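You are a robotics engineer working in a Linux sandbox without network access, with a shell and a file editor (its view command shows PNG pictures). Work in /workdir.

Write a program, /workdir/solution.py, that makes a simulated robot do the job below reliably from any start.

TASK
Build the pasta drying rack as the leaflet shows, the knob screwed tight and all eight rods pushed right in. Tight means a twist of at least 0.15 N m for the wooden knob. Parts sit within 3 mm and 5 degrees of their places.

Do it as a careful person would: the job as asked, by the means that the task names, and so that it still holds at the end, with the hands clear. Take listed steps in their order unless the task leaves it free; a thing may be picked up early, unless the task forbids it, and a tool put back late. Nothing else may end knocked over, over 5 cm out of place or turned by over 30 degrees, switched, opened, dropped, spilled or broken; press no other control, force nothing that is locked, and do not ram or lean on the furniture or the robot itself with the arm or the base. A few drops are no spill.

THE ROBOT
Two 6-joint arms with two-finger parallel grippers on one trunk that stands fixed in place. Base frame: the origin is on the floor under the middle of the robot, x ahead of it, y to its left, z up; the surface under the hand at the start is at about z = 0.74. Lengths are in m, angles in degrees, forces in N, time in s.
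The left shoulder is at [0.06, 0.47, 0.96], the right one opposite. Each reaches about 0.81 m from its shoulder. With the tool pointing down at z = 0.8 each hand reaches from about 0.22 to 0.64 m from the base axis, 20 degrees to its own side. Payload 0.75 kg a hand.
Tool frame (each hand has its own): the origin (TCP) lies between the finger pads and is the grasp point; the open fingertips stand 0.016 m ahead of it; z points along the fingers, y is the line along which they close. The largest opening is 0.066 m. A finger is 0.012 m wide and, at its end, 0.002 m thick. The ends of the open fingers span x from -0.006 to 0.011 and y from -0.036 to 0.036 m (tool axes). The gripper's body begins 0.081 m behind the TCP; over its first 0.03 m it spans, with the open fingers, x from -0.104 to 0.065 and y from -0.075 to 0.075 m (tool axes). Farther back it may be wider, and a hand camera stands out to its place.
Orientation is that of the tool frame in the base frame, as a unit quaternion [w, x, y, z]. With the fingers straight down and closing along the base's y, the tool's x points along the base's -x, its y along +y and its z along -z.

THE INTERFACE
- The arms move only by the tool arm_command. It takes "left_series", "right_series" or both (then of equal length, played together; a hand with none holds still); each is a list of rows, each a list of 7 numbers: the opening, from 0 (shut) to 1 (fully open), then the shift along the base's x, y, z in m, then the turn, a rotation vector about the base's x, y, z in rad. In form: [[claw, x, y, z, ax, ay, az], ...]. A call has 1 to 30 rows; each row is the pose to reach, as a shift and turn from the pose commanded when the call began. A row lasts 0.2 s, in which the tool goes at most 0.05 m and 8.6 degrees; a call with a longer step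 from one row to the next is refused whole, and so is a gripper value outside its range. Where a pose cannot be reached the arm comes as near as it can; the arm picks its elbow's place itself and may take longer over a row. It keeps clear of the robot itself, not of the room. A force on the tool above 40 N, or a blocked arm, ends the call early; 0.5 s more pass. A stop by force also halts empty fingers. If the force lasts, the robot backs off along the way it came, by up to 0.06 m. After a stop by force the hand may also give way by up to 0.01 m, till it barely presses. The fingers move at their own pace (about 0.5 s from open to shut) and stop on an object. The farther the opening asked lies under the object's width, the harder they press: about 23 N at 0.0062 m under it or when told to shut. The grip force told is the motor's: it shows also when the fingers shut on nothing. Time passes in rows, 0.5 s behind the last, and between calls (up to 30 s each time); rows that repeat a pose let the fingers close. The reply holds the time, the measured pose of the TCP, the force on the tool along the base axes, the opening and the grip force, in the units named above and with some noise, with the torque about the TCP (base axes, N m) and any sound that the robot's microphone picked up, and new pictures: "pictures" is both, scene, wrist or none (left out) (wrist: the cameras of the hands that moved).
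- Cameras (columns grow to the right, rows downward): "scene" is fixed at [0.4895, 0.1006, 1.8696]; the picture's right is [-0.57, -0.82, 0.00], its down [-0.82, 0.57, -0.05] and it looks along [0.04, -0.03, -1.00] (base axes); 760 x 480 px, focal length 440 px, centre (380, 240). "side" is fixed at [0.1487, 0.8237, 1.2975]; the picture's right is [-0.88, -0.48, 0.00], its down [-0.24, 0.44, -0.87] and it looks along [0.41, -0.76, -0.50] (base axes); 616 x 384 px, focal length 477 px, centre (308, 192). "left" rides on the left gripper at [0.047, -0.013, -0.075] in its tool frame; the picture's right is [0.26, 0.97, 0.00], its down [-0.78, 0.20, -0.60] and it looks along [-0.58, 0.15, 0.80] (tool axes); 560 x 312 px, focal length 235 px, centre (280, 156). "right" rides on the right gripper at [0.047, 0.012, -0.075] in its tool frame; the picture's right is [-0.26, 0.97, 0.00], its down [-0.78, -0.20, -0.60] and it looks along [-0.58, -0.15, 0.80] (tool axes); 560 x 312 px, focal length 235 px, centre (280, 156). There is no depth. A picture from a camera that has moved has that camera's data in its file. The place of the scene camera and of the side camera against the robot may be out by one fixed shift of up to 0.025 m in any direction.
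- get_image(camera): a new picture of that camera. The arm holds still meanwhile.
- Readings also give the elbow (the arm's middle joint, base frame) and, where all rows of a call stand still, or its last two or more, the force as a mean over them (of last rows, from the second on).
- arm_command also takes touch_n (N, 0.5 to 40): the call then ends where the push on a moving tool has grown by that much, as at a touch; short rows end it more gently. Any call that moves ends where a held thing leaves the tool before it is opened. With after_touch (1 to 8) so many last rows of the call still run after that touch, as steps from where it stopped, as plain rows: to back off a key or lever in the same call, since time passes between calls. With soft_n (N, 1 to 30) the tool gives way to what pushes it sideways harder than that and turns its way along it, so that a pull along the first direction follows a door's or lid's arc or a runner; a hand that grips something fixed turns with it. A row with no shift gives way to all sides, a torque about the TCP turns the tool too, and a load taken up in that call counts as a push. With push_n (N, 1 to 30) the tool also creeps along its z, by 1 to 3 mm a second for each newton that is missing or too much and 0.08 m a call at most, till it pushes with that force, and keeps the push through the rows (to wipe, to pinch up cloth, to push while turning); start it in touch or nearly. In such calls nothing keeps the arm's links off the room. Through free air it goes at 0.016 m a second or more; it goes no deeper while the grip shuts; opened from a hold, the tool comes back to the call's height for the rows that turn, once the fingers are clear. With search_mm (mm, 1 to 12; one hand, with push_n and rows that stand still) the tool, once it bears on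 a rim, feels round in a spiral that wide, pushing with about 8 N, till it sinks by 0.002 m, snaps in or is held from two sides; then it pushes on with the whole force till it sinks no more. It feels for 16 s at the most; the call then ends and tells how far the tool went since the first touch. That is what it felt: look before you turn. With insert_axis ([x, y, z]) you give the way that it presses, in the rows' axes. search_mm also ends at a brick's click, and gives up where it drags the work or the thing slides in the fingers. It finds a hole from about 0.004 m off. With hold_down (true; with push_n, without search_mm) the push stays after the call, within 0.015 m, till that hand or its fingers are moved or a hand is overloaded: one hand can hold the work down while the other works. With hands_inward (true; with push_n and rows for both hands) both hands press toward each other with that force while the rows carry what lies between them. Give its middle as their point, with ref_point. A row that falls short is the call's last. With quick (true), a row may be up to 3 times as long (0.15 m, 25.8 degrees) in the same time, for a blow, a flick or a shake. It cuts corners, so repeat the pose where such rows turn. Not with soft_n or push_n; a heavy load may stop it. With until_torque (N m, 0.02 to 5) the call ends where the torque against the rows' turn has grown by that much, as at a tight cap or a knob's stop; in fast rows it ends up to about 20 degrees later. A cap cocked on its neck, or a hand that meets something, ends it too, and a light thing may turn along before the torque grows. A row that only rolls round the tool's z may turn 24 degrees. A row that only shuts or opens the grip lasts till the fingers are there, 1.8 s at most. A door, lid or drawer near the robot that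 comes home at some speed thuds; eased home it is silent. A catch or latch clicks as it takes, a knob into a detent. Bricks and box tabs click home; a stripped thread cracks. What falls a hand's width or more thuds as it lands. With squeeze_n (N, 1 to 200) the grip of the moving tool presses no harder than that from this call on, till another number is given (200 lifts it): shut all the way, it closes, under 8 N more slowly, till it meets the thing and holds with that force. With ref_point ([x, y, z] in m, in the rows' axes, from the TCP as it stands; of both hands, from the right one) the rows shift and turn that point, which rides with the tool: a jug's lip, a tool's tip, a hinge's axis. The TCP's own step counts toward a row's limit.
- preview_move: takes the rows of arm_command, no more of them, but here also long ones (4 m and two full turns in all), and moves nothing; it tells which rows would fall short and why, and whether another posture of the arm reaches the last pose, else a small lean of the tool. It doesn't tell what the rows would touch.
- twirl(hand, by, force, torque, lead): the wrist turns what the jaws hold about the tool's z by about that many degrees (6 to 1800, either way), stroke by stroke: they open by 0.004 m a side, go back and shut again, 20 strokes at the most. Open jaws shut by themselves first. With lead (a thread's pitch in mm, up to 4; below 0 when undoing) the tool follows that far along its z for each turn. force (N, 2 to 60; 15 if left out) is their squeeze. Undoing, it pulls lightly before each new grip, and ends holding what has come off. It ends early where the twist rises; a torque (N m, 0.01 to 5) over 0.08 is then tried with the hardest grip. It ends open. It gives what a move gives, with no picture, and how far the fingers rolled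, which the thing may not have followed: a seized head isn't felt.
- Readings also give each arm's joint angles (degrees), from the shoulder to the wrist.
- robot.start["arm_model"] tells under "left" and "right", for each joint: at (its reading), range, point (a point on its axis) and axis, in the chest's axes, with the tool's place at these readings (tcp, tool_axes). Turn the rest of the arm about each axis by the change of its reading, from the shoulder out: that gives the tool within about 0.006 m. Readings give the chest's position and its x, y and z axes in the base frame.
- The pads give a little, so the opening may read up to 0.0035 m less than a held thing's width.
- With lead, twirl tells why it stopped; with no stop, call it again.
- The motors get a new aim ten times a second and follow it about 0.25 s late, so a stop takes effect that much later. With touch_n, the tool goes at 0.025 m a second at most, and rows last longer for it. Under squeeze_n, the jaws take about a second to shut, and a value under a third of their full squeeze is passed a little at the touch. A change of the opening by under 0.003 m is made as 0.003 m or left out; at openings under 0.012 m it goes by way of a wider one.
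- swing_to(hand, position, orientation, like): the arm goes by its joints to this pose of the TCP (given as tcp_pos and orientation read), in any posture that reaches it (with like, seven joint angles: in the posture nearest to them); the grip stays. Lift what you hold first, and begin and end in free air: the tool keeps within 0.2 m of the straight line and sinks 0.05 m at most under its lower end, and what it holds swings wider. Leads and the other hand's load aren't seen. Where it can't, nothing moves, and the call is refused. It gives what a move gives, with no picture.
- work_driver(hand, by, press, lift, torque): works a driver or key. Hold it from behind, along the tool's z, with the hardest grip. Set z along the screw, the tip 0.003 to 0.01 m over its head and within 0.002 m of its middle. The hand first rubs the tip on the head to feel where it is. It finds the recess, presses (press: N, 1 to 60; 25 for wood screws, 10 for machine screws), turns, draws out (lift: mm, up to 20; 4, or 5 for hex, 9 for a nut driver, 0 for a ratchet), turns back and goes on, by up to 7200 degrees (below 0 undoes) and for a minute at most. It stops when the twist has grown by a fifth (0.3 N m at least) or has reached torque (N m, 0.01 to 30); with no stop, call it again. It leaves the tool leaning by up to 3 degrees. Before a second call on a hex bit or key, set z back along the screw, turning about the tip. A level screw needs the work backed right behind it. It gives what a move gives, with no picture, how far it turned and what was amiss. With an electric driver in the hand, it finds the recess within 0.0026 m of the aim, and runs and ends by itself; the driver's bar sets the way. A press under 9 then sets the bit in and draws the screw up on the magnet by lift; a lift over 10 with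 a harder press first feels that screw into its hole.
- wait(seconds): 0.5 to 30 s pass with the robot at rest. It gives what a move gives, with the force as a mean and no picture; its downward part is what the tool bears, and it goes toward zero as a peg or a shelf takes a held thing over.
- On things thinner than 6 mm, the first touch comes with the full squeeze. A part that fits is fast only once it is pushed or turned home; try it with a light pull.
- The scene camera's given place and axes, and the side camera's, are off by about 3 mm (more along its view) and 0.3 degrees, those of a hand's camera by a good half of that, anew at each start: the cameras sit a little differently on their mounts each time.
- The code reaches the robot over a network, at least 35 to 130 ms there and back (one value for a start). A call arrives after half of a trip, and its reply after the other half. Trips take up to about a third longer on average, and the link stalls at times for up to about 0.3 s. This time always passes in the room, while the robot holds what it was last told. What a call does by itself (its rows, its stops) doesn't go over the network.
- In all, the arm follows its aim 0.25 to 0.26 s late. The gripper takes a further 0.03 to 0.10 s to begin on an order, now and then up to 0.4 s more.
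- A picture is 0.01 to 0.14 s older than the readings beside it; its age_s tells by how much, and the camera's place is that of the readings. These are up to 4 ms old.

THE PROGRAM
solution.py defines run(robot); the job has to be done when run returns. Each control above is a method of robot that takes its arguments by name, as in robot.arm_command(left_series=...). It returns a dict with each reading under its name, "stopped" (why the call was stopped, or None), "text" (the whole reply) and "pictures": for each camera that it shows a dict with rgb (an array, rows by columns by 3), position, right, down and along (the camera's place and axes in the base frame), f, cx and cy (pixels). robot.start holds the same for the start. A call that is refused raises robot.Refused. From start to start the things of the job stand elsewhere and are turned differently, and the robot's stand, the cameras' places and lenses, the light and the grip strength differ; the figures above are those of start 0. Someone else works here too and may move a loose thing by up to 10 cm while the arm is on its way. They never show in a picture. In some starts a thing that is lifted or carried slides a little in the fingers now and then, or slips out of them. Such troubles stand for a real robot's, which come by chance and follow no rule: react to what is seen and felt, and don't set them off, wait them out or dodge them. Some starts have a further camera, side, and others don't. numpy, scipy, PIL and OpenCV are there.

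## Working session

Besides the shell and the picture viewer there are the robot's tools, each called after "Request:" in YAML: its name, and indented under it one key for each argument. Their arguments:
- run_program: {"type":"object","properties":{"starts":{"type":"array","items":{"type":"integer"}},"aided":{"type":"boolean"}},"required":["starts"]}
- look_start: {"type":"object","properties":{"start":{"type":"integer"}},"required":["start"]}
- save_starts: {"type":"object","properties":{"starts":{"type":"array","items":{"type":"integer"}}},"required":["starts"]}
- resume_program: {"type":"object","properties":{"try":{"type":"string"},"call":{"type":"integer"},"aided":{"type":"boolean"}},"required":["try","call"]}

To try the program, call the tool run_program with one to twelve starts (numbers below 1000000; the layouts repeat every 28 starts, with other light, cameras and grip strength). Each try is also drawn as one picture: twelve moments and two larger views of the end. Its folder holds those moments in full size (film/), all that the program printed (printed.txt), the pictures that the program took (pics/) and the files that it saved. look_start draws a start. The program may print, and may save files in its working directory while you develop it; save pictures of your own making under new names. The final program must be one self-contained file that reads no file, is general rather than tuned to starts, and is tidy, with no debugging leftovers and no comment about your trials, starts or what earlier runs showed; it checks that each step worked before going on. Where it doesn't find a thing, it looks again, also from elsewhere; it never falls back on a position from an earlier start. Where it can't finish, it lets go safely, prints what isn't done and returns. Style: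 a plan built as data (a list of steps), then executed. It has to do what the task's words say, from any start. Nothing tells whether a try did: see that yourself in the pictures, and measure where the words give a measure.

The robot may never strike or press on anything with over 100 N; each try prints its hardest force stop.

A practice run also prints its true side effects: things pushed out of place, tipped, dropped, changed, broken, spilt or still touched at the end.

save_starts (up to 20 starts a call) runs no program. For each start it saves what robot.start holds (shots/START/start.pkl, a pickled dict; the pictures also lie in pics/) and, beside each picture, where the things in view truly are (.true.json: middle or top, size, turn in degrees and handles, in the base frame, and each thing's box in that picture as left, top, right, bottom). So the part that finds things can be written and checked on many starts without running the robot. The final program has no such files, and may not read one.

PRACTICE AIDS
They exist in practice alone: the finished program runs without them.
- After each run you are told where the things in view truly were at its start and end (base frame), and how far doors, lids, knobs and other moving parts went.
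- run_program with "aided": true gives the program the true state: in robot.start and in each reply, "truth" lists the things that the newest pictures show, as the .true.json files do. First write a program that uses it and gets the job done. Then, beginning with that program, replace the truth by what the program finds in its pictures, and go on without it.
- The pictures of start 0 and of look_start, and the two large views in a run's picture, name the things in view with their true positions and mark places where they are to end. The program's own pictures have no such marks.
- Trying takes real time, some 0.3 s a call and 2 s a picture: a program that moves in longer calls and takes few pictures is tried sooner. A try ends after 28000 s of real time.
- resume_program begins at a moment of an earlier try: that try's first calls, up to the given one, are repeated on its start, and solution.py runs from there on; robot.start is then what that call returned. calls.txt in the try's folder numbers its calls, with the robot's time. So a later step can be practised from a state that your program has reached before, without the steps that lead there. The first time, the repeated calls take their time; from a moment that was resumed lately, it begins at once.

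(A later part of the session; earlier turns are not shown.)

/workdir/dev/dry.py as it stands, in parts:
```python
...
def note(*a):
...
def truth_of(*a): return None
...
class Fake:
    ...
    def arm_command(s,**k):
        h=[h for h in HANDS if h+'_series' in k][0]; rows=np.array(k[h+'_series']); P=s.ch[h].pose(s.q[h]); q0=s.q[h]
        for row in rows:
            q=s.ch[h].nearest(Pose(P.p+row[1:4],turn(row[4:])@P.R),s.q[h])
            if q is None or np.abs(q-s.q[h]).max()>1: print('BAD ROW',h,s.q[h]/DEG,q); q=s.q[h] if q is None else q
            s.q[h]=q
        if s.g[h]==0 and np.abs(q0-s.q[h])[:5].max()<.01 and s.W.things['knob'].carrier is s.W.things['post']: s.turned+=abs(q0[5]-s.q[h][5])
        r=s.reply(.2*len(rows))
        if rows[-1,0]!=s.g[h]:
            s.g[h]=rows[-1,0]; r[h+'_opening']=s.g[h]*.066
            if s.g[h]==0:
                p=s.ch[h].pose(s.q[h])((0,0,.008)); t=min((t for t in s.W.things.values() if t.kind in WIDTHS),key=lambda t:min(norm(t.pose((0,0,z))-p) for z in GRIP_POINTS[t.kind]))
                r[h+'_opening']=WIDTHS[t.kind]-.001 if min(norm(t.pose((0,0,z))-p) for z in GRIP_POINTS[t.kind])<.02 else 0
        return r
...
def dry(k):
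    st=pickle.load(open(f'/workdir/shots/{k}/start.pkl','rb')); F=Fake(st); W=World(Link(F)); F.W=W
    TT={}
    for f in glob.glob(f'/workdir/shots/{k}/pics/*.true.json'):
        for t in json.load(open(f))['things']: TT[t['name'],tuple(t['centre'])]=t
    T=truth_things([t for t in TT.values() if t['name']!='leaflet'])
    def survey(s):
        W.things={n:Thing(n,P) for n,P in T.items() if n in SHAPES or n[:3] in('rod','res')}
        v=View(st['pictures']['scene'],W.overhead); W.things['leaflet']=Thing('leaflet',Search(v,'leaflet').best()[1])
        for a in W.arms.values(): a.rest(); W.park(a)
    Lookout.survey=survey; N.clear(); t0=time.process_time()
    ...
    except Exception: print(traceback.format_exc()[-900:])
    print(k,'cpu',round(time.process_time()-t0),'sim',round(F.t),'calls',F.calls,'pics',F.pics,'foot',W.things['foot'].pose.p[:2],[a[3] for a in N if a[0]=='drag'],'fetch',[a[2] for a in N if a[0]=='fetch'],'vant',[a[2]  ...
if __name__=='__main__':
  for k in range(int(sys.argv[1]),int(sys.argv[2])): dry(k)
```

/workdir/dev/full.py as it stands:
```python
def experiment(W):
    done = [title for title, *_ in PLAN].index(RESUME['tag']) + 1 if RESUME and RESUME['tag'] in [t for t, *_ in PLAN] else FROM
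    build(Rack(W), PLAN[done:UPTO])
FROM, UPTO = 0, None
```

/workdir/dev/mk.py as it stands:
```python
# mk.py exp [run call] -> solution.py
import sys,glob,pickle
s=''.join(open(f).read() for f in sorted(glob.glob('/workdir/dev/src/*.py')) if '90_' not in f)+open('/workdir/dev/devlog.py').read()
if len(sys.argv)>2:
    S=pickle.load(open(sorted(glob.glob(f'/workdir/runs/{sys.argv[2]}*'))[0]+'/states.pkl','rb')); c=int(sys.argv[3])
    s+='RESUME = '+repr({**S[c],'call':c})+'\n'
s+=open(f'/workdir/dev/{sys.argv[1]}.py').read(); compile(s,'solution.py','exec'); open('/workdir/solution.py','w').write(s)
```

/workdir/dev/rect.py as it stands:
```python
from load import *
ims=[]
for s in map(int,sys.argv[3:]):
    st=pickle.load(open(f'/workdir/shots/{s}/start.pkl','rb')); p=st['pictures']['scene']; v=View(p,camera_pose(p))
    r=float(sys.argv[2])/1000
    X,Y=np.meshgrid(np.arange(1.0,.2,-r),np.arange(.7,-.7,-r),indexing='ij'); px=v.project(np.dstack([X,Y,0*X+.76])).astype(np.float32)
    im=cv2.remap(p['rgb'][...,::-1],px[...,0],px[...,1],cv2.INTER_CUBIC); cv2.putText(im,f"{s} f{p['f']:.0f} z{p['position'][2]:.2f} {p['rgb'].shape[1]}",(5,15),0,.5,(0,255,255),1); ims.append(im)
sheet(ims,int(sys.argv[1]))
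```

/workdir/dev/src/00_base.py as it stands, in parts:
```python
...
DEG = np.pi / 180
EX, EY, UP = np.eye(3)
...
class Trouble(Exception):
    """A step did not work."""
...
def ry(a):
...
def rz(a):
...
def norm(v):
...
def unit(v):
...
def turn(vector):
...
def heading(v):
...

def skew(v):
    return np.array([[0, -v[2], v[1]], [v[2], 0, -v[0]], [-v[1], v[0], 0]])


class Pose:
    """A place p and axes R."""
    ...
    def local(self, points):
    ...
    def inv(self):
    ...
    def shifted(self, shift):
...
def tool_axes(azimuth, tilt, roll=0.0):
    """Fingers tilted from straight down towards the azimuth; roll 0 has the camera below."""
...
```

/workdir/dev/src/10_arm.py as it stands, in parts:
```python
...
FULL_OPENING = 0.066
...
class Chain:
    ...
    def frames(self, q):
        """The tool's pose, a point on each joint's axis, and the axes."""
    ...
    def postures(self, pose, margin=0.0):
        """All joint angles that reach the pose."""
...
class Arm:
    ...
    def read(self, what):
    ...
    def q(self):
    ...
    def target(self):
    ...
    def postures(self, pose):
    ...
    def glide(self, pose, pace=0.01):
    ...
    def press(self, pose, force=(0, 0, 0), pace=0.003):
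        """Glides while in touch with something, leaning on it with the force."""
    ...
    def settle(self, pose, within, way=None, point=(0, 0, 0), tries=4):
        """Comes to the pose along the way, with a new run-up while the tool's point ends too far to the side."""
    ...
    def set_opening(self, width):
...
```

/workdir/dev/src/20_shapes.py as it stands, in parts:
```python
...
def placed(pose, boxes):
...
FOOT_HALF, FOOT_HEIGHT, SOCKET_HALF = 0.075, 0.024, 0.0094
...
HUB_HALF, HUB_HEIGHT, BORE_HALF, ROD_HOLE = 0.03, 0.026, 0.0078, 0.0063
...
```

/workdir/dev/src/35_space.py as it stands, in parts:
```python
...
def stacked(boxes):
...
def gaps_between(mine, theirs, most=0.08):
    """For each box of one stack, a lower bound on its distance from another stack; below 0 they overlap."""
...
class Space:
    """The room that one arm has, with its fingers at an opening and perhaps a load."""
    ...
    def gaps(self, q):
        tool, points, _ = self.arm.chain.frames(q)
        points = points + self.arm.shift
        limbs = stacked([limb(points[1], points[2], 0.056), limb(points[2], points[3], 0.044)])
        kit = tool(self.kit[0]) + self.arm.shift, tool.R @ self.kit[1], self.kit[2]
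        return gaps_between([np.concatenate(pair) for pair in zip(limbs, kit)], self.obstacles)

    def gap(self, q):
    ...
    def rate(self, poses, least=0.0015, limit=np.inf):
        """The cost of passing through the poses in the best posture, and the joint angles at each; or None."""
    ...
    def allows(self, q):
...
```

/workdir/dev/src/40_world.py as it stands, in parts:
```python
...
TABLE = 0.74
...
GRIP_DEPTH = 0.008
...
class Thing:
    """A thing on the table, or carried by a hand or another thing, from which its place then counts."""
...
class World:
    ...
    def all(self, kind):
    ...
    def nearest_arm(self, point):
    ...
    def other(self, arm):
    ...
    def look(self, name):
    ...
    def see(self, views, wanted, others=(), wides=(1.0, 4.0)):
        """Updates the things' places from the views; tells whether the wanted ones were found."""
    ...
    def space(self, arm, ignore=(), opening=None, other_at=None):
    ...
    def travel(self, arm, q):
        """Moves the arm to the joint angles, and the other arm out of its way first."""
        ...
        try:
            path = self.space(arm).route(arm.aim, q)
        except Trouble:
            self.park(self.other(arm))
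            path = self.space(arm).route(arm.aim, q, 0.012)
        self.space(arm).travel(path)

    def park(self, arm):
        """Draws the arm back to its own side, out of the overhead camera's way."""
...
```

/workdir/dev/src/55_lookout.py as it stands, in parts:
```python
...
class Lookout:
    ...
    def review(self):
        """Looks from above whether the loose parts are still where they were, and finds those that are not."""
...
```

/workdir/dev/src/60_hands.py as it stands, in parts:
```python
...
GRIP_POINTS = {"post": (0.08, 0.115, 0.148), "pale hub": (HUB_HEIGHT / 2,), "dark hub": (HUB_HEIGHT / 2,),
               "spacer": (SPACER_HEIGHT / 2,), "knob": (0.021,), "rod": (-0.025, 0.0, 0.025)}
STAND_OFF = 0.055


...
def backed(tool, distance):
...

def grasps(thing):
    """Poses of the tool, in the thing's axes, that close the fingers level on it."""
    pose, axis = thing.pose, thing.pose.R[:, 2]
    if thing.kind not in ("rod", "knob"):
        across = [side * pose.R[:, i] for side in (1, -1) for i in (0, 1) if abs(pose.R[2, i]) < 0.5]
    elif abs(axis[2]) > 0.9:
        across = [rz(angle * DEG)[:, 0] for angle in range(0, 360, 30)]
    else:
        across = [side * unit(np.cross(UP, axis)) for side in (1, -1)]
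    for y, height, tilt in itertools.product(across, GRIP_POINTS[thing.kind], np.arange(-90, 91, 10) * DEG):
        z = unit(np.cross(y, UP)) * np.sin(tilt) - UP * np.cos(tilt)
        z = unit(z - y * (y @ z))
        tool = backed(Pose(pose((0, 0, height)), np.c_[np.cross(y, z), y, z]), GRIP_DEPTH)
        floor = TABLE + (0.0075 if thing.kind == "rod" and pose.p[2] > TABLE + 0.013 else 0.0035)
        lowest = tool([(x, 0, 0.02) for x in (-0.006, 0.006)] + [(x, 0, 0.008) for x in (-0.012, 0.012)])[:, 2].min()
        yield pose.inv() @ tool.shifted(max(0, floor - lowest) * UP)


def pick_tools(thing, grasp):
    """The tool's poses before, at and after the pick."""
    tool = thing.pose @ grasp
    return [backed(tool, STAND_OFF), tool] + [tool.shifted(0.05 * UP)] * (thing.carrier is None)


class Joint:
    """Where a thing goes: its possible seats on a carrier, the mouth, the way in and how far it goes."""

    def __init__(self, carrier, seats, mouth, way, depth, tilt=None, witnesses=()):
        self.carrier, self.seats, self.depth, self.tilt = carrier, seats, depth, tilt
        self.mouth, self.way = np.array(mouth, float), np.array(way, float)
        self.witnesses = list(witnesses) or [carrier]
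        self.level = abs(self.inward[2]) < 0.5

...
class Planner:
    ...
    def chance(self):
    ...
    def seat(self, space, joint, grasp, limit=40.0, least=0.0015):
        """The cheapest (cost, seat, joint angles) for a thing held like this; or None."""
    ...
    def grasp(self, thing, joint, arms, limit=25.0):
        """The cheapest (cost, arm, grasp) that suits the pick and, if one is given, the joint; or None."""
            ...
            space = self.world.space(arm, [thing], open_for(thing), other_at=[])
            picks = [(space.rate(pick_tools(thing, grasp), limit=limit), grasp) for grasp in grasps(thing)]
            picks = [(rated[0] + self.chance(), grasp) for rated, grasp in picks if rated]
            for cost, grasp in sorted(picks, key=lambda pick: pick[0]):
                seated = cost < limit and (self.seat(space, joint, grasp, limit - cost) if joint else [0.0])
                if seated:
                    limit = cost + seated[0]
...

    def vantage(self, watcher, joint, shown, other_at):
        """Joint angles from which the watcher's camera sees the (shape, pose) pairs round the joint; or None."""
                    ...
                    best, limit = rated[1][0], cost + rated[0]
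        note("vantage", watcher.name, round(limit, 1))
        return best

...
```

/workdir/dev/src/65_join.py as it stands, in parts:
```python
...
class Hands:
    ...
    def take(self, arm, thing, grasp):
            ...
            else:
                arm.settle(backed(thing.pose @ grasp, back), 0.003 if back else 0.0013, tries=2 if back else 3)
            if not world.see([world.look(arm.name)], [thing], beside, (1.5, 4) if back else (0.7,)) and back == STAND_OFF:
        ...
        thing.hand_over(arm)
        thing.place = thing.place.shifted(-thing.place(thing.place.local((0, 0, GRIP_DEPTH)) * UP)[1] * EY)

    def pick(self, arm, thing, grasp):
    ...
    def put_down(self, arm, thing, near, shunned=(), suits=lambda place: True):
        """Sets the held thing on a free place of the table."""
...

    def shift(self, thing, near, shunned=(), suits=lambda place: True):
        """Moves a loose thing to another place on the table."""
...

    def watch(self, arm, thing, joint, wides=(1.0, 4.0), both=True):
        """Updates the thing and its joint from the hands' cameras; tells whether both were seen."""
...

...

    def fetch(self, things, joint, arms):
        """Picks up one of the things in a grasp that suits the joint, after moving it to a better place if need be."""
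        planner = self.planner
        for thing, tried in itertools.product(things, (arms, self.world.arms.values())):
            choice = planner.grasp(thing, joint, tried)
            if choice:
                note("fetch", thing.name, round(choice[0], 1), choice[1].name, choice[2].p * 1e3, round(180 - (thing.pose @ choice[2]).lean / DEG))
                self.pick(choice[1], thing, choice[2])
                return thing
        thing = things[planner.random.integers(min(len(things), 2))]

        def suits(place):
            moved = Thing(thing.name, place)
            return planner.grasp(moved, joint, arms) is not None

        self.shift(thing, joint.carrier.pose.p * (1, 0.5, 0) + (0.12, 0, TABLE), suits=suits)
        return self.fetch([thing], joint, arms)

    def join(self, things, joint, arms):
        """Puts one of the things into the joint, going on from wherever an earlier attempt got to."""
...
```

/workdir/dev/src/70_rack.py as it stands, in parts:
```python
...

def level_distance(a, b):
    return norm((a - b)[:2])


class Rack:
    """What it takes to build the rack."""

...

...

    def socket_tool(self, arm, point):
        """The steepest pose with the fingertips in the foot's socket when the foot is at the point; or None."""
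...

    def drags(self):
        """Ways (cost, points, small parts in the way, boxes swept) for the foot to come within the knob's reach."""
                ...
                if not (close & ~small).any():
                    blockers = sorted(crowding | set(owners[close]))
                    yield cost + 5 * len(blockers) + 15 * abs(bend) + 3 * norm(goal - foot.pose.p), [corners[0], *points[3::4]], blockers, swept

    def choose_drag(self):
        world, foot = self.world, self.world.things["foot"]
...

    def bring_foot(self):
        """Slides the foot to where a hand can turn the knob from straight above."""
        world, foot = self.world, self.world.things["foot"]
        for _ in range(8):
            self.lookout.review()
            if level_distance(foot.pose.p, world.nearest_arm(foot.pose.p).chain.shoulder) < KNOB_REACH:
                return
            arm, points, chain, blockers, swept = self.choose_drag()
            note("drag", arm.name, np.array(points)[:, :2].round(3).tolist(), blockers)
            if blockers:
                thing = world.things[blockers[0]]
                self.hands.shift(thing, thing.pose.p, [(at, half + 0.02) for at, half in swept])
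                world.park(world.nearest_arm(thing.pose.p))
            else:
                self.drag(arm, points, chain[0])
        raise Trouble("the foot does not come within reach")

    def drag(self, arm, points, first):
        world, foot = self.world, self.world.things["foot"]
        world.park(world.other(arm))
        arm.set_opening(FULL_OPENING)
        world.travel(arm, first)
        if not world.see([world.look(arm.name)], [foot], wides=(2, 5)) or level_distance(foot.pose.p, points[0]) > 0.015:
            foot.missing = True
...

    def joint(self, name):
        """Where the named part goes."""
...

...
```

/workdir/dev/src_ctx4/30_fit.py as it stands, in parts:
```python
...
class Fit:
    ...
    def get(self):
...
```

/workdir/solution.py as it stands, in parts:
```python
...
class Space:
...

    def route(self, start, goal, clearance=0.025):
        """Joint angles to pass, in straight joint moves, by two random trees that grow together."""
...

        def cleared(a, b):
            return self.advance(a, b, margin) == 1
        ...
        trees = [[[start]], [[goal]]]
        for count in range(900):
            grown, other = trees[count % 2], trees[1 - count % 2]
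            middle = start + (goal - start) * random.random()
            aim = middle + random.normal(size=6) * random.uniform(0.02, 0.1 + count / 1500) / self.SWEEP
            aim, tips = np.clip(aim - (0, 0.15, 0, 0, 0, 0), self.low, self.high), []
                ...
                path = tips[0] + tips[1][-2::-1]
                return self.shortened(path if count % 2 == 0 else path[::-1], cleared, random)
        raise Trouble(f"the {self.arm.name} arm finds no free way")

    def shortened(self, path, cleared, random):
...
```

```bash
cd /workdir/dev; python3 - <<'E'
import re
def sub(f,a,b,n=1):
    s=open('src/'+f).read(); assert s.count(a)>=1,(f,a); assert n!=1 or s.count(a)==1,(f,a,s.count(a)); open('src/'+f,'w').write(s.replace(a,b))
s=open('src/60_hands.py').read()
i=s.index('def grasps(thing):'); j=s.index('def pick_tools')
s=s[:i]+'''def grasps(thing):
    """Poses of the tool, in the thing's axes, that close the fingers level on it, each with a cost."""
    pose, axis = thing.pose, thing.pose.R[:, 2]
    if thing.kind not in ("rod", "knob"):
        across = [side * pose.R[:, i] for side in (1, -1) for i in (0, 1) if abs(pose.R[2, i]) < 0.5]
    elif abs(axis[2]) > 0.9:
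        across = [rz(angle * DEG)[:, 0] for angle in range(0, 360, 15)]
    else:
        across = [side * unit(np.cross(UP, axis)) for side in (1, -1)]
    for square_on, height, tilt, (cost, twist, short) in itertools.product(
            across, GRIP_POINTS[thing.kind], np.arange(-90, 91, 5), STRETCHES.get(thing.kind, [(0, 0, 0)])):
        y = rz(twist * DEG) @ square_on
        ahead = unit(np.cross(y, UP))
        z = ahead * np.sin(tilt * DEG) - UP * np.cos(tilt * DEG)
        z = unit(z - y * (y @ z))
        tool = backed(Pose(pose((0, 0, height)) - short * np.sign(tilt) * ahead, np.c_[np.cross(y, z), y, z]), GRIP_DEPTH)
        floor = TABLE + (0.0075 if thing.kind == "rod" and pose.p[2] > TABLE + 0.013 else 0.0035)
        lowest = tool([(x, 0, 0.02) for x in (-0.006, 0.006)] + [(x, 0, 0.008) for x in (-0.012, 0.012)])[:, 2].min()
        if tilt % 10 == 0 or 30 < abs(tilt) < 60:
            yield cost, pose.inv() @ tool.shifted(max(0, floor - lowest) * UP)


def squared(kind, place):
    """A thing's place in the tool once the closing fingers have centred it and turned it flat against them."""
    y = place.R[1]
    flat = unit(y * (1, 1, 0)) if kind in ("rod", "knob") else np.sign(y) * (np.abs(y) == np.abs(y).max())
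    centre = place.local(GRIP_DEPTH * UP)[2] * UP
    R = place.R @ turn(np.cross(flat, y))
    return Pose(place(centre) * (1, 0, 1) - R @ centre, R)


'''+s[j:]
s=s.replace('STAND_OFF = 0.055\n','''STRETCHES = {"post": [(0, 0, 0), (3, 9, 0), (3, -9, 0), (6, 18, 0), (6, -18, 0)],
             "spacer": [(0, 0, 0), (3, 15, 0), (3, -15, 0)],
             "pale hub": [(0, 0, 0), (1, 0, 0.011), (3, 0, 0.021)], "dark hub": [(0, 0, 0), (1, 0, 0.011), (3, 0, 0.021)]}
STAND_OFF = 0.055
''')
s=s.replace('''            picks = [(space.rate(pick_tools(thing, grasp), limit=limit), grasp) for grasp in grasps(thing)]
            picks = [(rated[0] + self.chance(), grasp) for rated, grasp in picks if rated]
''','''            picks = [(cost, space.rate(pick_tools(thing, grasp), limit=limit - cost), grasp) for cost, grasp in grasps(thing)]
            picks = [(cost + rated[0] + self.chance(), grasp) for cost, rated, grasp in picks if rated]
''')
s=s.replace('''                seated = cost < limit and (self.seat(space, joint, grasp, limit - cost) if joint else [0.0])
''','''                held = squared(thing.kind, grasp.inv()).inv()
                seated = cost < limit and (self.seat(space, joint, held, limit - cost) if joint else [0.0])
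''')
open('src/60_hands.py','w').write(s)
sub('65_join.py','''        thing.place = thing.place.shifted(-thing.place(thing.place.local((0, 0, GRIP_DEPTH)) * UP)[1] * EY)
''','''        thing.place = squared(thing.kind, thing.place)
''')
E
cat > sub.py <<'E'
def sub(f,a,b,n=1):
    import glob
    f=glob.glob('/workdir/dev/src/'+f+'*')[0]; s=open(f).read(); assert s.count(a)>=1,(f,a); assert n!=1 or s.count(a)==1,(f,a,s.count(a)); open(f,'w').write(s.replace(a,b))
def cut(f,a,b,new):
    import glob
    f=glob.glob('/workdir/dev/src/'+f+'*')[0]; s=open(f).read(); assert s.count(a)==1,(f,a,s.count(a)); i=s.index(a); j=s.index(b,i+1) if b else len(s); open(f,'w').write(s[:i]+new+s[j:])
E
python3 - <<'E'
exec(open('/workdir/dev/load.py').read())
P=Pose((.001,.002,.0),turn((.03,0,.1))@ry(.7)); Q=squared('pale hub',P); print(Q.R.round(4),Q.p); Q=squared('rod',P); print(Q.R.round(4),Q.p)
E
(OMP_NUM_THREADS=1 timeout 570 python3 dry.py 0 14 > /tmp/d0.txt 2>&1 &  OMP_NUM_THREADS=1 timeout 570 python3 dry.py 14 28 > /tmp/d1.txt 2>&1; wait); cut -c1-420 /tmp/d0.txt /tmp/d1.txt
```

```text
[[ 0.76 -0.    0.64]
 [ 0.    1.    0.  ]
 [-0.64  0.    0.76]] [ 0. -0.  0.]
[[ 0.76 -0.07  0.64]
 [ 0.1   1.    0.  ]
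 [-0.64  0.06  0.77]] [ 0. -0. -0.]
Stopped: the pale hub is out of reach. Not done: slide the pale hub onto the post; slide the spacer onto the post; slide the dark hub onto the post; set the knob on the post; screw the knob tight; push rod 1 into the pale hub; push rod 2 into the pale hub; push rod 3 into the pale hub; push rod 4 into the pale hub; push rod 1 into the dark hub; push rod 2 into the dark hub; push rod 3 into the dark hub; push rod 4 in
0 cpu 7 sim 161 calls 67 pics 12 foot [0.32 0.07] [[]] fetch [1.9] vant [np.float64(0.7)] ['the pale hub is out of reach', 'the pale hub is out of reach', 'the pale hub is out of reach', 'the pale hub is out of reach', 'the pale hub is out of reach', 'the pale hub is out of reach', 'the pale hub is out of reach']
The rack is built.
1 cpu 33 sim 890 calls 353 pics 188 foot [0.3  0.06] [[]] fetch [0.0, np.float64(0.4), np.float64(0.0), np.float64(0.2), np.float64(0.6), np.float64(0.0), np.float64(0.0), np.float64(0.0), np.float64(0.0), np.float64(0.0), np.float64(0.0), np.float64(0.1), np.float64(0.0)] vant [np.float64(0.7), np.float64(1.0), np.float64(1.6), np.float64(3.3), np.float64(1.1), np.float64(1.8), np.float64(4.3), np.float64(1.3), np.f
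The rack is built.
2 cpu 32 sim 841 calls 338 pics 186 foot [0.38 0.1 ] [] fetch [0.9, np.float64(0.1), np.float64(0.7), np.float64(0.0), np.float64(6.1), np.float64(0.1), np.float64(0.0), np.float64(2.2), np.float64(1.6), np.float64(0.3), np.float64(0.1), np.float64(0.1), np.float64(0.0)] vant [np.float64(0.7), np.float64(2.9), np.float64(2.0), np.float64(3.1), np.float64(1.6), np.float64(1.3), np.float64(2.1), np.float64(3.5), np.flo
The rack is built.
3 cpu 35 sim 920 calls 368 pics 192 foot [ 0.34 -0.09] [['spacer'], []] fetch [0.0, np.float64(0.2), np.float64(0.0), np.float64(0.0), np.float64(0.6), np.float64(0.0), np.float64(0.0), np.float64(0.0), np.float64(0.0), np.float64(0.0), np.float64(0.0), np.float64(0.1), np.float64(0.0)] vant [np.float64(0.7), np.float64(1.2), np.float64(1.8), np.float64(3.3), np.float64(1.8), np.float64(2.3), np.float64(1.2), np.floa
The rack is built.
4 cpu 38 sim 887 calls 354 pics 188 foot [ 0.32 -0.07] [[]] fetch [0.0, np.float64(0.5), np.float64(0.1), np.float64(5.4), np.float64(0.0), np.float64(0.0), np.float64(0.0), np.float64(0.0), np.float64(0.2), np.float64(0.0), np.float64(0.1), np.float64(0.0), np.float64(0.0)] vant [np.float64(0.7), np.float64(2.2), np.float64(3.5), np.float64(3.5), np.float64(2.5), np.float64(1.7), np.float64(5.7), np.float64(3.2), np
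The rack is built.
5 cpu 26 sim 904 calls 353 pics 188 foot [0.34 0.09] [[]] fetch [2.5, np.float64(0.0), np.float64(1.2), np.float64(3.7), np.float64(1.4), np.float64(0.0), np.float64(0.0), np.float64(0.9), np.float64(0.0), np.float64(0.0), np.float64(0.0), np.float64(0.0), np.float64(0.0)] vant [np.float64(0.7), np.float64(0.8), np.float64(1.6), np.float64(3.4), np.float64(1.1), np.float64(1.3), np.float64(6.1), np.float64(0.8), np.f
The rack is built.
6 cpu 31 sim 824 calls 336 pics 186 foot [ 0.38 -0.11] [] fetch [0.0, np.float64(0.6), np.float64(0.2), np.float64(6.8), np.float64(0.2), np.float64(0.0), np.float64(0.0), np.float64(5.3), np.float64(0.2), np.float64(0.3), np.float64(0.1), np.float64(0.0), np.float64(0.0)] vant [np.float64(0.7), np.float64(0.9), np.float64(2.0), np.float64(3.5), np.float64(2.3), np.float64(2.1), np.float64(2.5), np.float64(3.5), np.f
BAD ROW left [ 99.19 -29.    46.41   5.7  -12.35  -6.2 ] [-1.42 -0.47  0.81  3.05  0.37  0.05]
BAD ROW left [-89.86 -28.11  48.76 164.56  19.13  -9.89] [ 1.53 -0.52  0.88  0.26 -0.31 -0.73]
The rack is built.
7 cpu 33 sim 888 calls 357 pics 188 foot [0.32 0.07] [[]] fetch [0.0, np.float64(1.0), np.float64(0.1), np.float64(0.2), np.float64(1.2), np.float64(0.0), np.float64(0.0), np.float64(0.0), np.float64(0.0), np.float64(0.0), np.float64(0.0), np.float64(0.0), np.float64(0.0)] vant [np.float64(0.7), np.float64(1.0), np.float64(1.8), np.float64(3.2), np.float64(1.1), np.float64(1.3), np.float64(5.7), np.float64(1.9), np.f
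The rack is built.
8 cpu 30 sim 854 calls 348 pics 188 foot [0.32 0.07] [[]] fetch [0.0, np.float64(0.0), np.float64(1.5), np.float64(0.3), np.float64(0.9), np.float64(0.0), np.float64(0.0), np.float64(0.0), np.float64(0.0), np.float64(0.0), np.float64(0.0), np.float64(0.0), np.float64(0.0)] vant [np.float64(0.7), np.float64(1.0), np.float64(1.9), np.float64(3.2), np.float64(1.3), np.float64(1.3), np.float64(5.4), np.float64(1.5), np.f
The rack is built.
9 cpu 31 sim 877 calls 356 pics 188 foot [0.32 0.07] [[]] fetch [0.0, np.float64(1.0), np.float64(0.4), np.float64(3.7), np.float64(0.9), np.float64(0.0), np.float64(0.0), np.float64(0.0), np.float64(0.0), np.float64(0.0), np.float64(0.0), np.float64(0.0), np.float64(0.0)] vant [np.float64(1.6), np.float64(0.9), np.float64(2.1), np.float64(3.9), np.float64(1.4), np.float64(1.3), np.float64(1.7), np.float64(3.4), np.f
The rack is built.
10 cpu 27 sim 867 calls 355 pics 188 foot [0.3  0.06] [[]] fetch [1.5, np.float64(0.1), np.float64(0.3), np.float64(0.5), np.float64(0.6), np.float64(0.0), np.float64(0.0), np.float64(0.0), np.float64(0.0), np.float64(0.0), np.float64(0.0), np.float64(0.1), np.float64(0.0)] vant [np.float64(0.7), np.float64(1.0), np.float64(1.8), np.float64(3.4), np.float64(1.3), np.float64(1.9), np.float64(2.9), np.float64(1.8), np.
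The rack is built.
11 cpu 31 sim 877 calls 351 pics 188 foot [0.34 0.09] [[]] fetch [0.0, np.float64(0.7), np.float64(0.2), np.float64(0.1), np.float64(1.3), np.float64(0.0), np.float64(0.0), np.float64(2.6), np.float64(0.0), np.float64(1.3), np.float64(0.0), np.float64(0.0), np.float64(0.1)] vant [np.float64(0.7), np.float64(0.9), np.float64(2.0), np.float64(3.2), np.float64(1.1), np.float64(1.3), np.float64(5.3), np.float64(1.6), np.
Stopped: the fingers did not close on the dark hub. Not done: slide the dark hub onto the post; set the knob on the post; screw the knob tight; push rod 1 into the pale hub; push rod 2 into the pale hub; push rod 3 into the pale hub; push rod 4 into the pale hub; push rod 1 into the dark hub; push rod 2 into the dark hub; push rod 3 into the dark hub; push rod 4 into the dark hub; check the rods.
12 cpu 12 sim 489 calls 191 pics 53 foot [0.34 0.09] [[]] fetch [0.0, np.float64(1.8), np.float64(1.2), np.float64(5.9), np.float64(6.8), np.float64(6.4), np.float64(8.9), np.float64(10.3), np.float64(8.9), np.float64(8.0)] vant [np.float64(0.7), np.float64(0.8), np.float64(2.1)] ['the fingers did not close on the dark hub', 'the fingers did not close on the dark hub', 'the fingers did not close on the dark hub', 'th
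Stopped: the left arm finds no free way. Not done: slide the pale hub onto the post; slide the spacer onto the post; slide the dark hub onto the post; set the knob on the post; screw the knob tight; push rod 1 into the pale hub; push rod 2 into the pale hub; push rod 3 into the pale hub; push rod 4 into the pale hub; push rod 1 into the dark hub; push rod 2 into the dark hub; push rod 3 into the dark hub; push rod 4 
13 cpu 27 sim 153 calls 64 pics 12 foot [0.32 0.11] [[]] fetch [0.0] vant [np.float64(0.7)] ['the pale hub is out of reach', 'the left arm finds no free way', 'the left arm finds no free way', 'the left arm finds no free way', 'the left arm finds no free way', 'the left arm finds no free way', 'the left arm finds no free way']
The rack is built.
14 cpu 32 sim 871 calls 349 pics 188 foot [0.34 0.09] [[]] fetch [0.0, np.float64(1.8), np.float64(1.3), np.float64(0.0), np.float64(1.3), np.float64(0.0), np.float64(0.0), np.float64(0.0), np.float64(0.0), np.float64(0.0), np.float64(0.0), np.float64(0.0), np.float64(0.0)] vant [np.float64(0.7), np.float64(1.0), np.float64(2.2), np.float64(3.4), np.float64(1.3), np.float64(1.3), np.float64(4.4), np.float64(1.3), np.
The rack is built.
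15 cpu 38 sim 919 calls 367 pics 192 foot [ 0.32 -0.07] [['spacer'], []] fetch [0.0, np.float64(0.0), np.float64(0.2), np.float64(1.1), np.float64(0.0), np.float64(0.0), np.float64(0.0), np.float64(0.1), np.float64(0.1), np.float64(0.1), np.float64(0.1), np.float64(0.1), np.float64(0.1)] vant [np.float64(0.7), np.float64(2.1), np.float64(2.0), np.float64(4.2), np.float64(2.3), np.float64(1.7), np.float64(5.2), np.flo
The rack is built.
16 cpu 31 sim 860 calls 351 pics 188 foot [0.3  0.06] [[]] fetch [0.0, np.float64(0.0), np.float64(0.1), np.float64(0.6), np.float64(2.1), np.float64(0.1), np.float64(0.0), np.float64(0.4), np.float64(0.0), np.float64(0.1), np.float64(0.0), np.float64(0.1), np.float64(0.1)] vant [np.float64(0.7), np.float64(0.9), np.float64(1.9), np.float64(3.2), np.float64(1.3), np.float64(1.9), np.float64(10.8), np.float64(1.8), np
The rack is built.
17 cpu 34 sim 887 calls 352 pics 188 foot [0.32 0.07] [[]] fetch [6.6, np.float64(0.0), np.float64(1.7), np.float64(1.8), np.float64(0.9), np.float64(0.0), np.float64(0.0), np.float64(0.0), np.float64(0.0), np.float64(0.0), np.float64(0.0), np.float64(0.0), np.float64(0.0)] vant [np.float64(0.7), np.float64(0.9), np.float64(1.8), np.float64(5.4), np.float64(1.4), np.float64(1.3), np.float64(6.5), np.float64(1.4), np.
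Stopped: the pale hub is out of reach. Not done: slide the pale hub onto the post; slide the spacer onto the post; slide the dark hub onto the post; set the knob on the post; screw the knob tight; push rod 1 into the pale hub; push rod 2 into the pale hub; push rod 3 into the pale hub; push rod 4 into the pale hub; push rod 1 into the dark hub; push rod 2 into the dark hub; push rod 3 into the dark hub; push rod 4 in
18 cpu 10 sim 169 calls 69 pics 12 foot [0.32 0.07] [[]] fetch [0.0] vant [np.float64(1.6)] ['the pale hub is out of reach', 'the pale hub is out of reach', 'the pale hub is out of reach', 'the pale hub is out of reach', 'the pale hub is out of reach', 'the pale hub is out of reach', 'the pale hub is out of reach']
The rack is built.
19 cpu 30 sim 870 calls 353 pics 188 foot [ 0.32 -0.07] [[]] fetch [0.0, np.float64(0.0), np.float64(0.2), np.float64(0.0), np.float64(0.0), np.float64(0.0), np.float64(0.0), np.float64(0.1), np.float64(2.8), np.float64(0.1), np.float64(0.0), np.float64(0.1), np.float64(0.0)] vant [np.float64(0.7), np.float64(2.3), np.float64(3.2), np.float64(3.5), np.float64(2.3), np.float64(1.7), np.float64(6.9), np.float64(5.2), n
The rack is built.
20 cpu 28 sim 921 calls 368 pics 192 foot [0.34 0.09] [['pale hub'], []] fetch [0.0, np.float64(0.9), np.float64(2.1), np.float64(1.9), np.float64(1.4), np.float64(0.0), np.float64(0.0), np.float64(0.0), np.float64(0.0), np.float64(0.0), np.float64(0.0), np.float64(0.0), np.float64(1.4)] vant [np.float64(0.7), np.float64(0.9), np.float64(1.9), np.float64(3.2), np.float64(1.3), np.float64(1.4), np.float64(1.1), np.flo
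The rack is built.
21 cpu 43 sim 893 calls 352 pics 188 foot [ 0.32 -0.07] [[]] fetch [0.0, np.float64(2.2), np.float64(0.0), np.float64(0.7), np.float64(0.0), np.float64(0.0), np.float64(0.0), np.float64(0.0), np.float64(0.0), np.float64(0.0), np.float64(0.0), np.float64(0.0), np.float64(0.0)] vant [np.float64(0.7), np.float64(0.9), np.float64(3.4), np.float64(3.5), np.float64(2.7), np.float64(1.7), np.float64(1.7), np.float64(3.7), n
The rack is built.
22 cpu 34 sim 889 calls 351 pics 188 foot [ 0.32 -0.07] [[]] fetch [0.0, np.float64(1.0), np.float64(0.0), np.float64(0.0), np.float64(1.8), np.float64(0.0), np.float64(0.0), np.float64(0.0), np.float64(0.0), np.float64(0.0), np.float64(0.0), np.float64(0.1), np.float64(0.0)] vant [np.float64(0.7), np.float64(2.5), np.float64(4.2), np.float64(3.0), np.float64(1.7), np.float64(2.4), np.float64(4.0), np.float64(1.6), n
The rack is built.
23 cpu 34 sim 889 calls 357 pics 188 foot [0.32 0.07] [[]] fetch [0.0, np.float64(1.0), np.float64(0.0), np.float64(2.0), np.float64(0.9), np.float64(0.0), np.float64(0.0), np.float64(0.0), np.float64(0.0), np.float64(0.0), np.float64(0.0), np.float64(0.0), np.float64(0.0)] vant [np.float64(0.7), np.float64(0.9), np.float64(2.0), np.float64(3.3), np.float64(1.3), np.float64(1.3), np.float64(3.4), np.float64(2.9), np.
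The rack is built.
24 cpu 31 sim 880 calls 354 pics 188 foot [ 0.32 -0.07] [[]] fetch [0.0, np.float64(0.0), np.float64(0.2), np.float64(0.0), np.float64(0.0), np.float64(0.0), np.float64(0.0), np.float64(0.0), np.float64(0.0), np.float64(0.0), np.float64(0.0), np.float64(0.1), np.float64(0.1)] vant [np.float64(0.7), np.float64(2.9), np.float64(1.8), np.float64(3.3), np.float64(2.3), np.float64(1.7), np.float64(3.2), np.float64(1.5), n
The rack is built.
25 cpu 35 sim 882 calls 352 pics 188 foot [ 0.3  -0.06] [[]] fetch [0.0, np.float64(0.1), np.float64(0.3), np.float64(0.2), np.float64(0.0), np.float64(0.0), np.float64(0.0), np.float64(0.0), np.float64(0.0), np.float64(0.0), np.float64(0.0), np.float64(0.0), np.float64(0.0)] vant [np.float64(0.7), np.float64(2.5), np.float64(3.6), np.float64(3.3), np.float64(2.3), np.float64(2.1), np.float64(8.7), np.float64(4.2), n
Stopped: the pale hub is out of reach. Not done: slide the pale hub onto the post; slide the spacer onto the post; slide the dark hub onto the post; set the knob on the post; screw the knob tight; push rod 1 into the pale hub; push rod 2 into the pale hub; push rod 3 into the pale hub; push rod 4 into the pale hub; push rod 1 into the dark hub; push rod 2 into the dark hub; push rod 3 into the dark hub; push rod 4 in
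26 cpu 10 sim 168 calls 70 pics 12 foot [ 0.32 -0.07] [[]] fetch [0.0] vant [np.float64(0.7)] ['the pale hub is out of reach', 'the pale hub is out of reach', 'the pale hub is out of reach', 'the pale hub is out of reach', 'the pale hub is out of reach', 'the pale hub is out of reach', 'the pale hub is out of reach']
The rack is built.
27 cpu 37 sim 965 calls 378 pics 192 foot [0.32 0.07] [[np.str_('dark hub')], []] fetch [0.0, np.float64(0.1), np.float64(1.3), np.float64(0.2), np.float64(1.0), np.float64(0.0), np.float64(0.0), np.float64(0.0), np.float64(0.0), np.float64(0.0), np.float64(0.1), np.float64(0.0), np.float64(0.1)] vant [np.float64(1.3), np.float64(1.3), np.float64(3.0), np.float64(3.1), np.float64(1.3), np.float64(1.3), np.float64(3.3
```

```bash
cd /workdir/dev
python3 - <<'E'
from sub import *
sub('35','''        return gaps_between([np.concatenate(pair) for pair in zip(limbs, kit)], self.obstacles)
''','''        off_waist_axis = (points[3] - points[0]) @ np.cross(axes[1], UP) - 0.07
        return np.r_[gaps_between([np.concatenate(pair) for pair in zip(limbs, kit)], self.obstacles), off_waist_axis]
''')
sub('35','''        tool, points, _ = self.arm.chain.frames(q)
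        points = points + self.arm.shift
        limbs''','''        tool, points, axes = self.arm.chain.frames(q)
        points = points + self.arm.shift
        limbs''')
cut('60','def pick_tools','class Joint','''def before(thing, tool, distance):
    """The tool that far from the thing on its way there, which is a steep way for what lies on the table."""
    away = -tool.R[:, 2]
    if thing.pose.p[2] < TABLE + 0.025:
        away = unit(away * (1, 1, 0) + UP * max(away[2], 1.7 * norm(away[:2])))
    return tool.shifted(distance * away)


def pick_tools(thing, grasp):
    """The tool's poses before, at and after the pick."""
    tool = thing.pose @ grasp
    return [before(thing, tool, STAND_OFF), tool] + [tool.shifted(0.05 * UP)] * (thing.carrier is None)


def hook_tool(arm, thing, point):
    """The steepest pose with the shut fingertips in the thing's hole when the thing is at the point; or None."""
    for tilt in np.arange(0, 56, 2) * DEG:
        R = tool_axes(heading(point - arm.chain.shoulder), tilt)
        tool = Pose(point + HOOKING[thing.kind][0] * UP - R @ (0.007 * np.sin(tilt), 0, 0.021), R)
        if any(abs(q[3]) < 1 and q[2] > 42 * DEG and q[1] < 67 * DEG for q in arm.postures(tool)):
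            return tool
    return None


''')
sub('60','STAND_OFF = 0.055\n','''HOOKING = {"foot": (FOOT_HEIGHT - 0.009, 10, 13), "pale hub": (HUB_HEIGHT - 0.006, 4, 3), "dark hub": (HUB_HEIGHT - 0.006, 4, 3)}
STAND_OFF = 0.055
''')
sub('60','''    def vantage(self''','''    def drag(self, thing, points, ignore=()):
        """The arm that can slide the thing through the points, and its joint angles above the first; or None."""
        for arm in sorted(self.world.arms.values(), key=lambda arm: max(norm(point - arm.chain.shoulder) for point in points)):
            tools = [hook_tool(arm, thing, point) for point in points]
            if all(tools):
                tools = [before(thing, tools[0], 0.07), *tools, before(thing, tools[-1], 0.07)]
                rated = self.world.space(arm, [thing, *ignore], 0.0, other_at=[]).rate(tools, 0.004)
                if rated:
                    return arm, rated[1][0]
        return None

    def vantage(self''')
sub('65','arm.settle(backed(thing.pose @ grasp, back), 0.003','arm.settle(before(thing, thing.pose @ grasp, back), 0.003')
cut('65','    def shift(self','    def watch(','''    def drag(self, thing, points, arm, first):
        """Slides a thing through the points, with the shut fingertips in its hole."""
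        world, (_, down, pull) = self.world, HOOKING[thing.kind]
        world.park(world.other(arm))
        arm.set_opening(FULL_OPENING)
        world.travel(arm, first)
        if not world.see([world.look(arm.name)], [thing], wides=(2, 5)) or level_distance(thing.pose.p, points[0]) > 0.015:
            thing.missing = True
            raise Trouble(f"the {thing.name} is not where it was")
        arm.set_opening(0)
        tool = hook_tool(arm, thing, thing.pose.p) or hook_tool(arm, thing, points[0])
        arm.settle(tool.shifted(0.018 * UP), 0.001, -UP)
        arm.press(tool)
        try:
            arm.press(tool, -down * UP)
            for last, point in zip(points, points[1:]):
                arm.press(hook_tool(arm, thing, point), pull * unit(point - last) - down * UP, 0.005)
                note("dragged", point, (arm.pose.p - arm.target.p) * 1e3, truth_of(world, thing.name))
        finally:
            thing.place = Pose(arm.pose((0, 0, 0.019)) * (1, 1, 0) + thing.pose.p[2] * UP, thing.pose.R)
            arm.press(arm.pose)
            arm.glide(before(thing, arm.pose, 0.07))
            arm.set_opening(FULL_OPENING)
        thing.missing = not world.see([world.look(arm.name)], [thing], wides=(5, 15))
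        if thing.missing:
            raise Trouble(f"the {thing.name} did not come along")

    def draw_near(self, thing):
        """Slides a hub that is too far off to be gripped towards the nearer arm."""
        world = self.world
        inward = unit((world.nearest_arm(thing.pose.p).chain.shoulder - thing.pose.p) * (1, 1, 0))
        others = stacked([box for other in world.things.values() if other is not thing for box in placed(other.pose, other.shape.bulk)])
        for length, angle in itertools.product((0.07, 0.05, 0.03), (0, 25, -25, 50, -50)):
            points = np.linspace(thing.pose.p, thing.pose.p + length * rz(angle * DEG) @ inward, 3)
            swept = stacked([box for point in points[1:] for box in placed(Pose(point, thing.pose.R), thing.shape.bulk)])
            how = gaps_between(swept, others).min() > 0.4 * length and self.planner.drag(thing, points)
            if how:
                return self.drag(thing, points, *how)
        raise Trouble(f"the {thing.name} is out of reach")

    def shift(self, thing, near, shunned=(), suits=lambda place: True):
        """Moves a loose thing to another place on the table."""
        choice = self.planner.grasp(thing, None, self.world.arms.values())
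        if choice:
            self.pick(choice[1], thing, choice[2])
            self.put_down(choice[1], thing, near, shunned, suits)
        elif thing.kind in HOOKING:
            self.draw_near(thing)
        else:
            raise Trouble(f"the {thing.name} is out of reach")

''')
cut('65','    def fetch(self','    def join(','''    def fetch(self, things, joint, arms):
        """Picks up one of the things in a grasp that suits the joint, after moving it to a better place if need be."""
        planner = self.planner
        for _ in range(3):
            for thing, tried in itertools.product(things, (arms, self.world.arms.values())):
                choice = planner.grasp(thing, joint, tried, 12.0)
                if choice:
                    note("fetch", thing.name, round(float(choice[0]), 1), choice[1].name, choice[2].p * 1e3, round(180 - (thing.pose @ choice[2]).lean / DEG))
                    self.pick(choice[1], thing, choice[2])
                    return thing
            thing = things[planner.random.integers(min(len(things), 2))]
            note("shift", thing.name)
            self.shift(thing, joint.carrier.pose.p * (1, 0.5, 0) + (0.12, 0, TABLE),
                       suits=lambda place: planner.grasp(Thing(thing.name, place), joint, arms, 12.0))
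        raise Trouble(f"the {thing.name} cannot be held in a way that suits its place")

''')
cut('70','def level_distance','class Rack','')
sub('00','def skew(v):','''def level_distance(a, b):
    return norm((a - b)[:2])


def skew(v):''')
cut('70','    def socket_tool','    def drags','')
cut('70','    def choose_drag','    def joint(','''    def bring_foot(self):
        """Slides the foot to where a hand can turn the knob from straight above."""
        world, foot, planner = self.world, self.world.things["foot"], self.hands.planner
        for _ in range(8):
            self.lookout.review()
            if level_distance(foot.pose.p, world.nearest_arm(foot.pose.p).chain.shoulder) < KNOB_REACH:
                return
            for _, points, blockers, swept in sorted(self.drags(), key=lambda drag: drag[0] + planner.chance()):
                how = planner.drag(foot, points, blockers)
                if how:
                    break
            else:
                raise Trouble("the foot has no way to come within reach")
            note("drag", how[0].name, np.array(points)[:, :2].round(3).tolist(), [b.name for b in blockers])
            if blockers:
                self.hands.shift(blockers[0], blockers[0].pose.p, [(at, half + 0.02) for at, half in swept])
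            else:
                self.hands.drag(foot, points, *how)
            for arm in world.arms.values():
                world.park(arm)
        raise Trouble("the foot does not come within reach")

''')
sub('70','blockers = sorted(crowding | set(owners[close]))','blockers = [thing for thing in others if thing.name in crowding | set(owners[close])]')
sub('60','note("vantage", watcher.name, round(limit, 1))','note("vantage", watcher.name, round(float(limit), 1))')
s=open('dry.py').read()
s=s.replace('<.02 else 0','<.025 else 0').replace("[a[3] for a in N if a[0]=='drag'],'fetch',[a[2] for a in N if a[0]=='fetch'],'vant',[a[2] for a in N if a[0]=='vantage'],[str(a[1]) for a in N if a[0]=='TROUBLE']","[a[3] for a in N if a[0]=='drag'],[a[1] for a in N if a[0]=='shift'],'fetch',[a[1:3] for a in N if a[0]=='fetch' and a[2]>3],'vant',[a[2] for a in N if a[0]=='vantage' and a[2]>7],set(str(a[1]) for a in N if a[0]=='TROUBLE')")
s=s.replace("  for k in range(int(sys.argv[1]),int(sys.argv[2])): dry(k)","  for k in (range(int(sys.argv[1]),int(sys.argv[2])) if ',' not in sys.argv[1] else eval(sys.argv[1])): dry(k)")
open('dry.py','w').write(s)
E
(OMP_NUM_THREADS=1 timeout 570 python3 dry.py 0,7,12 0 > /tmp/d0.txt 2>&1 &  OMP_NUM_THREADS=1 timeout 570 python3 dry.py 13,18,26 0 > /tmp/d1.txt 2>&1; wait); cat /tmp/d0.txt /tmp/d1.txt | grep -v "^The rack\|^Stopped" | cut -c1-300
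```

```text
0 cpu 37 sim 935 calls 371 pics 190 foot [0.32 0.07] [[]] ['pale hub'] fetch [('knob', 3.3)] vant [] set()
7 cpu 27 sim 878 calls 354 pics 188 foot [0.32 0.07] [[]] [] fetch [] vant [] set()
12 cpu 26 sim 886 calls 353 pics 188 foot [0.34 0.09] [[]] [] fetch [('dark hub', 5.9)] vant [] set()
13 cpu 32 sim 152 calls 64 pics 12 foot [0.32 0.11] [[]] ['pale hub'] fetch [] vant [] {'the left arm finds no free way'}
18 cpu 32 sim 915 calls 364 pics 190 foot [0.32 0.07] [[]] ['pale hub'] fetch [] vant [] set()
26 cpu 32 sim 951 calls 382 pics 192 foot [ 0.32 -0.07] [[]] ['pale hub', 'dark hub'] fetch [] vant [7.4] set()
```

```bash
cd /workdir/dev; cat > t11.py <<'E'
import sys; sys.argv=['x','0','0']; __name__='m'
exec(open('/workdir/dev/dry.py').read())
r0=Space.route
def route(s,a,b,c=.025):
    try: return r0(s,a,b,c)
    except Trouble:
        print(s.arm.name,a/DEG,b/DEG,s.gaps(a).round(3)*1e3,s.gap(b)); print(s.arm.tool(a).p, s.arm.tool(a).R[:,2]); o=WW[0].other(s.arm); print(o.aim/DEG,o.target.p); sys.exit()
Space.route=route
WW=[]; i0=Rack.__init__
def ii(s,w): WW.append(w); i0(s,w)
Rack.__init__=ii
dry(13)
E
OMP_NUM_THREADS=1 python3 t11.py | cut -c1-300
```

```text
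left [ 34.78  14.17 138.86 119.5   42.96  27.12] [-10.55 -47.5  128.59  -2.38  69.     4.71] [ 68.  80.  36.  72.  56.  80.  57.  45.  30.  18.  18.  18.  45.  30.  18.  17.  17. 197.] 0.04545019495179248
[0.32 0.15 0.87] [ 0.18 -0.85 -0.5 ]
[  47.87   40.25   91.35   66.32   38.34 -104.45] [0.34 0.01 0.81]
```

```bash
cd /workdir/dev; cat > t11.py <<'E'
import sys; sys.argv=['x','0','0']; __name__='m'
exec(open('/workdir/dev/dry.py').read())
r0=Space.route
def route(s,a,b,c=.025):
    try: return r0(s,a,b,c)
    except Trouble:
        for sh in np.linspace(0,1,11): g=s.gaps(a+(b-a)*sh); print(round(sh,1),s.arm.tool(a+(b-a)*sh).p,round(g.min()*1e3),g.argmin())
        for c in (.02,.012):
            try: print(c,len(r0(s,a,b,c)))
            except Trouble: print(c,'fail')
        print({n:t.pose.p for n,t in WW[0].things.items() if n[:3]!='rod'},WW[0].things['leaflet'].pose.yaw/DEG)
        sys.exit()
Space.route=route
WW=[]; i0=Rack.__init__
def ii(s,w): WW.append(w); i0(s,w)
Rack.__init__=ii
dry(13)
E
OMP_NUM_THREADS=1 python3 t11.py | cut -c1-500
```

```text
0.0 [0.32 0.15 0.87] 17 16
0.1 [0.32 0.16 0.91] 23 15
0.2 [0.32 0.18 0.94] 38 16
0.3 [0.33 0.2  0.97] 65 16
0.4 [0.32 0.23 0.99] 80 0
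0.5 [0.32 0.27 1.  ] 80 0
0.6 [0.32 0.31 1.01] 79 0
0.7 [0.32 0.36 1.02] 74 0
0.8 [0.31 0.41 1.04] 69 0
0.9 [0.29 0.46 1.06] 65 0
1.0 [0.27 0.52 1.08] 45 17
0.02 fail
0.012 2
{'foot': array([0.32, 0.11, 0.74]), 'post': array([0.32, 0.11, 0.76]), 'pale hub': array([ 0.62, -0.02,  0.74]), 'spacer': array([ 0.42, -0.22,  0.74]), 'dark hub': array([0.5 , 0.58, 0.74]), 'knob': array([ 0.74, -0.19,  0.74]), 'holder': array([0.66, 0.48, 0.74]), 'rest 1': array([0.43, 0.39, 0.74]), 'rest 2': array([ 0.46, -0.04,  0.74]), 'leaflet': array([0.69, 0.1 , 0.74])} -10.185821167908424
```

```bash
cd /workdir/dev; python3 - <<'E'
from sub import *
cut('35','    def route(self','        def cleared','''    def route(self, start, goal):
        """Joint angles to pass, in straight joint moves, with as much clearance as is to be had."""
        for clearance, growth, effort in ((0.025, 0.12, 250), (0.018, 0.05, 300), (0.01, 0.02, 600)):
            path = self.grow(start, goal, clearance, growth, effort)
            if path:
                return path
        raise Trouble(f"the {self.arm.name} arm finds no free way")

    def grow(self, start, goal, clearance, growth, effort):
        """A route by two random trees that grow together; or None."""
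        ends = [(q, self.gap(q) - 0.002) for q in (start, goal)]

        def margin(q):
            return min(clearance, *(gap + growth * self.length(q, end) for end, gap in ends))

''')
sub('35','for count in range(900):','for count in range(effort):')
sub('35','0.1 + count / 1500','0.1 + count / 1000')
sub('35','''cleared, random)
        raise Trouble(f"the {self.arm.name} arm finds no free way")
''','''cleared, random)
        return None
''')
sub('40','route(arm.aim, q, 0.012)','route(arm.aim, q)')
E
OMP_NUM_THREADS=1 timeout 570 python3 dry.py 13,3 0 | grep -v "^The rack\|^Stopped" | cut -c1-300; python3 mk.py full; wc ../solution.py
```

```text
13 cpu 9 sim 182 calls 76 pics 14 foot [0.32 0.11] [[]] ['pale hub', 'pale hub', 'pale hub', 'pale hub', 'pale hub', 'pale hub', 'pale hub', 'pale hub'] fetch [] vant [] {'the pale hub is out of reach'}
3 cpu 25 sim 906 calls 362 pics 192 foot [ 0.34 -0.09] [['spacer'], []] [] fetch [] vant [] set()
  2388  14362 122417 ../solution.py
```

```bash
cd /workdir/dev; cat > t11.py <<'E'
import sys; sys.argv=['x','0','0']; __name__='m'
exec(open('/workdir/dev/dry.py').read())
WW=[]; i0=Rack.__init__
def ii(s,w): WW.append(w); i0(s,w)
Rack.__init__=ii
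dry(13); W=WW[0]
print([a for a in N if a[0]=='dragged'])
t=W.things['pale hub']; print(t.pose.p,t.pose.yaw/DEG); a=W.arms['right']; sp=W.space(a,[t],.066,other_at=[])
for c,g in grasps(t):
    tools=pick_tools(t,g); qs=[a.postures(T) for T in tools]
    if all(qs):
        for q in qs[1]:
            if q[4]>0: gp=sp.gaps(q); print(c,round(180-tools[1].lean/DEG),(q/DEG).round(),sp.allows(q),round(gp.min()*1e3,1),gp.argmin()) if gp.min()>-.01 else 0
E
OMP_NUM_THREADS=1 python3 t11.py | tail -n +3| cut -c1-700; python3 rect.py 1 1 13
```

```text
[('dragged', array([0.47, 0.18, 0.74]), array([-0.,  0., -0.]), None), ('dragged', array([0.41, 0.19, 0.74]), array([-0.,  0., -0.]), None), ('dragged', array([0.37, 0.15, 0.74]), array([-0., -0., -0.]), None), ('dragged', array([0.32, 0.11, 0.74]), array([-0., -0., -0.]), None), ('dragged', array([ 0.6 , -0.01,  0.74]), array([-0.,  0., -0.]), None), ('dragged', array([ 0.59, -0.01,  0.74]), array([-0.,  0., -0.]), None)]
[ 0.59 -0.01  0.74] 86.0
```

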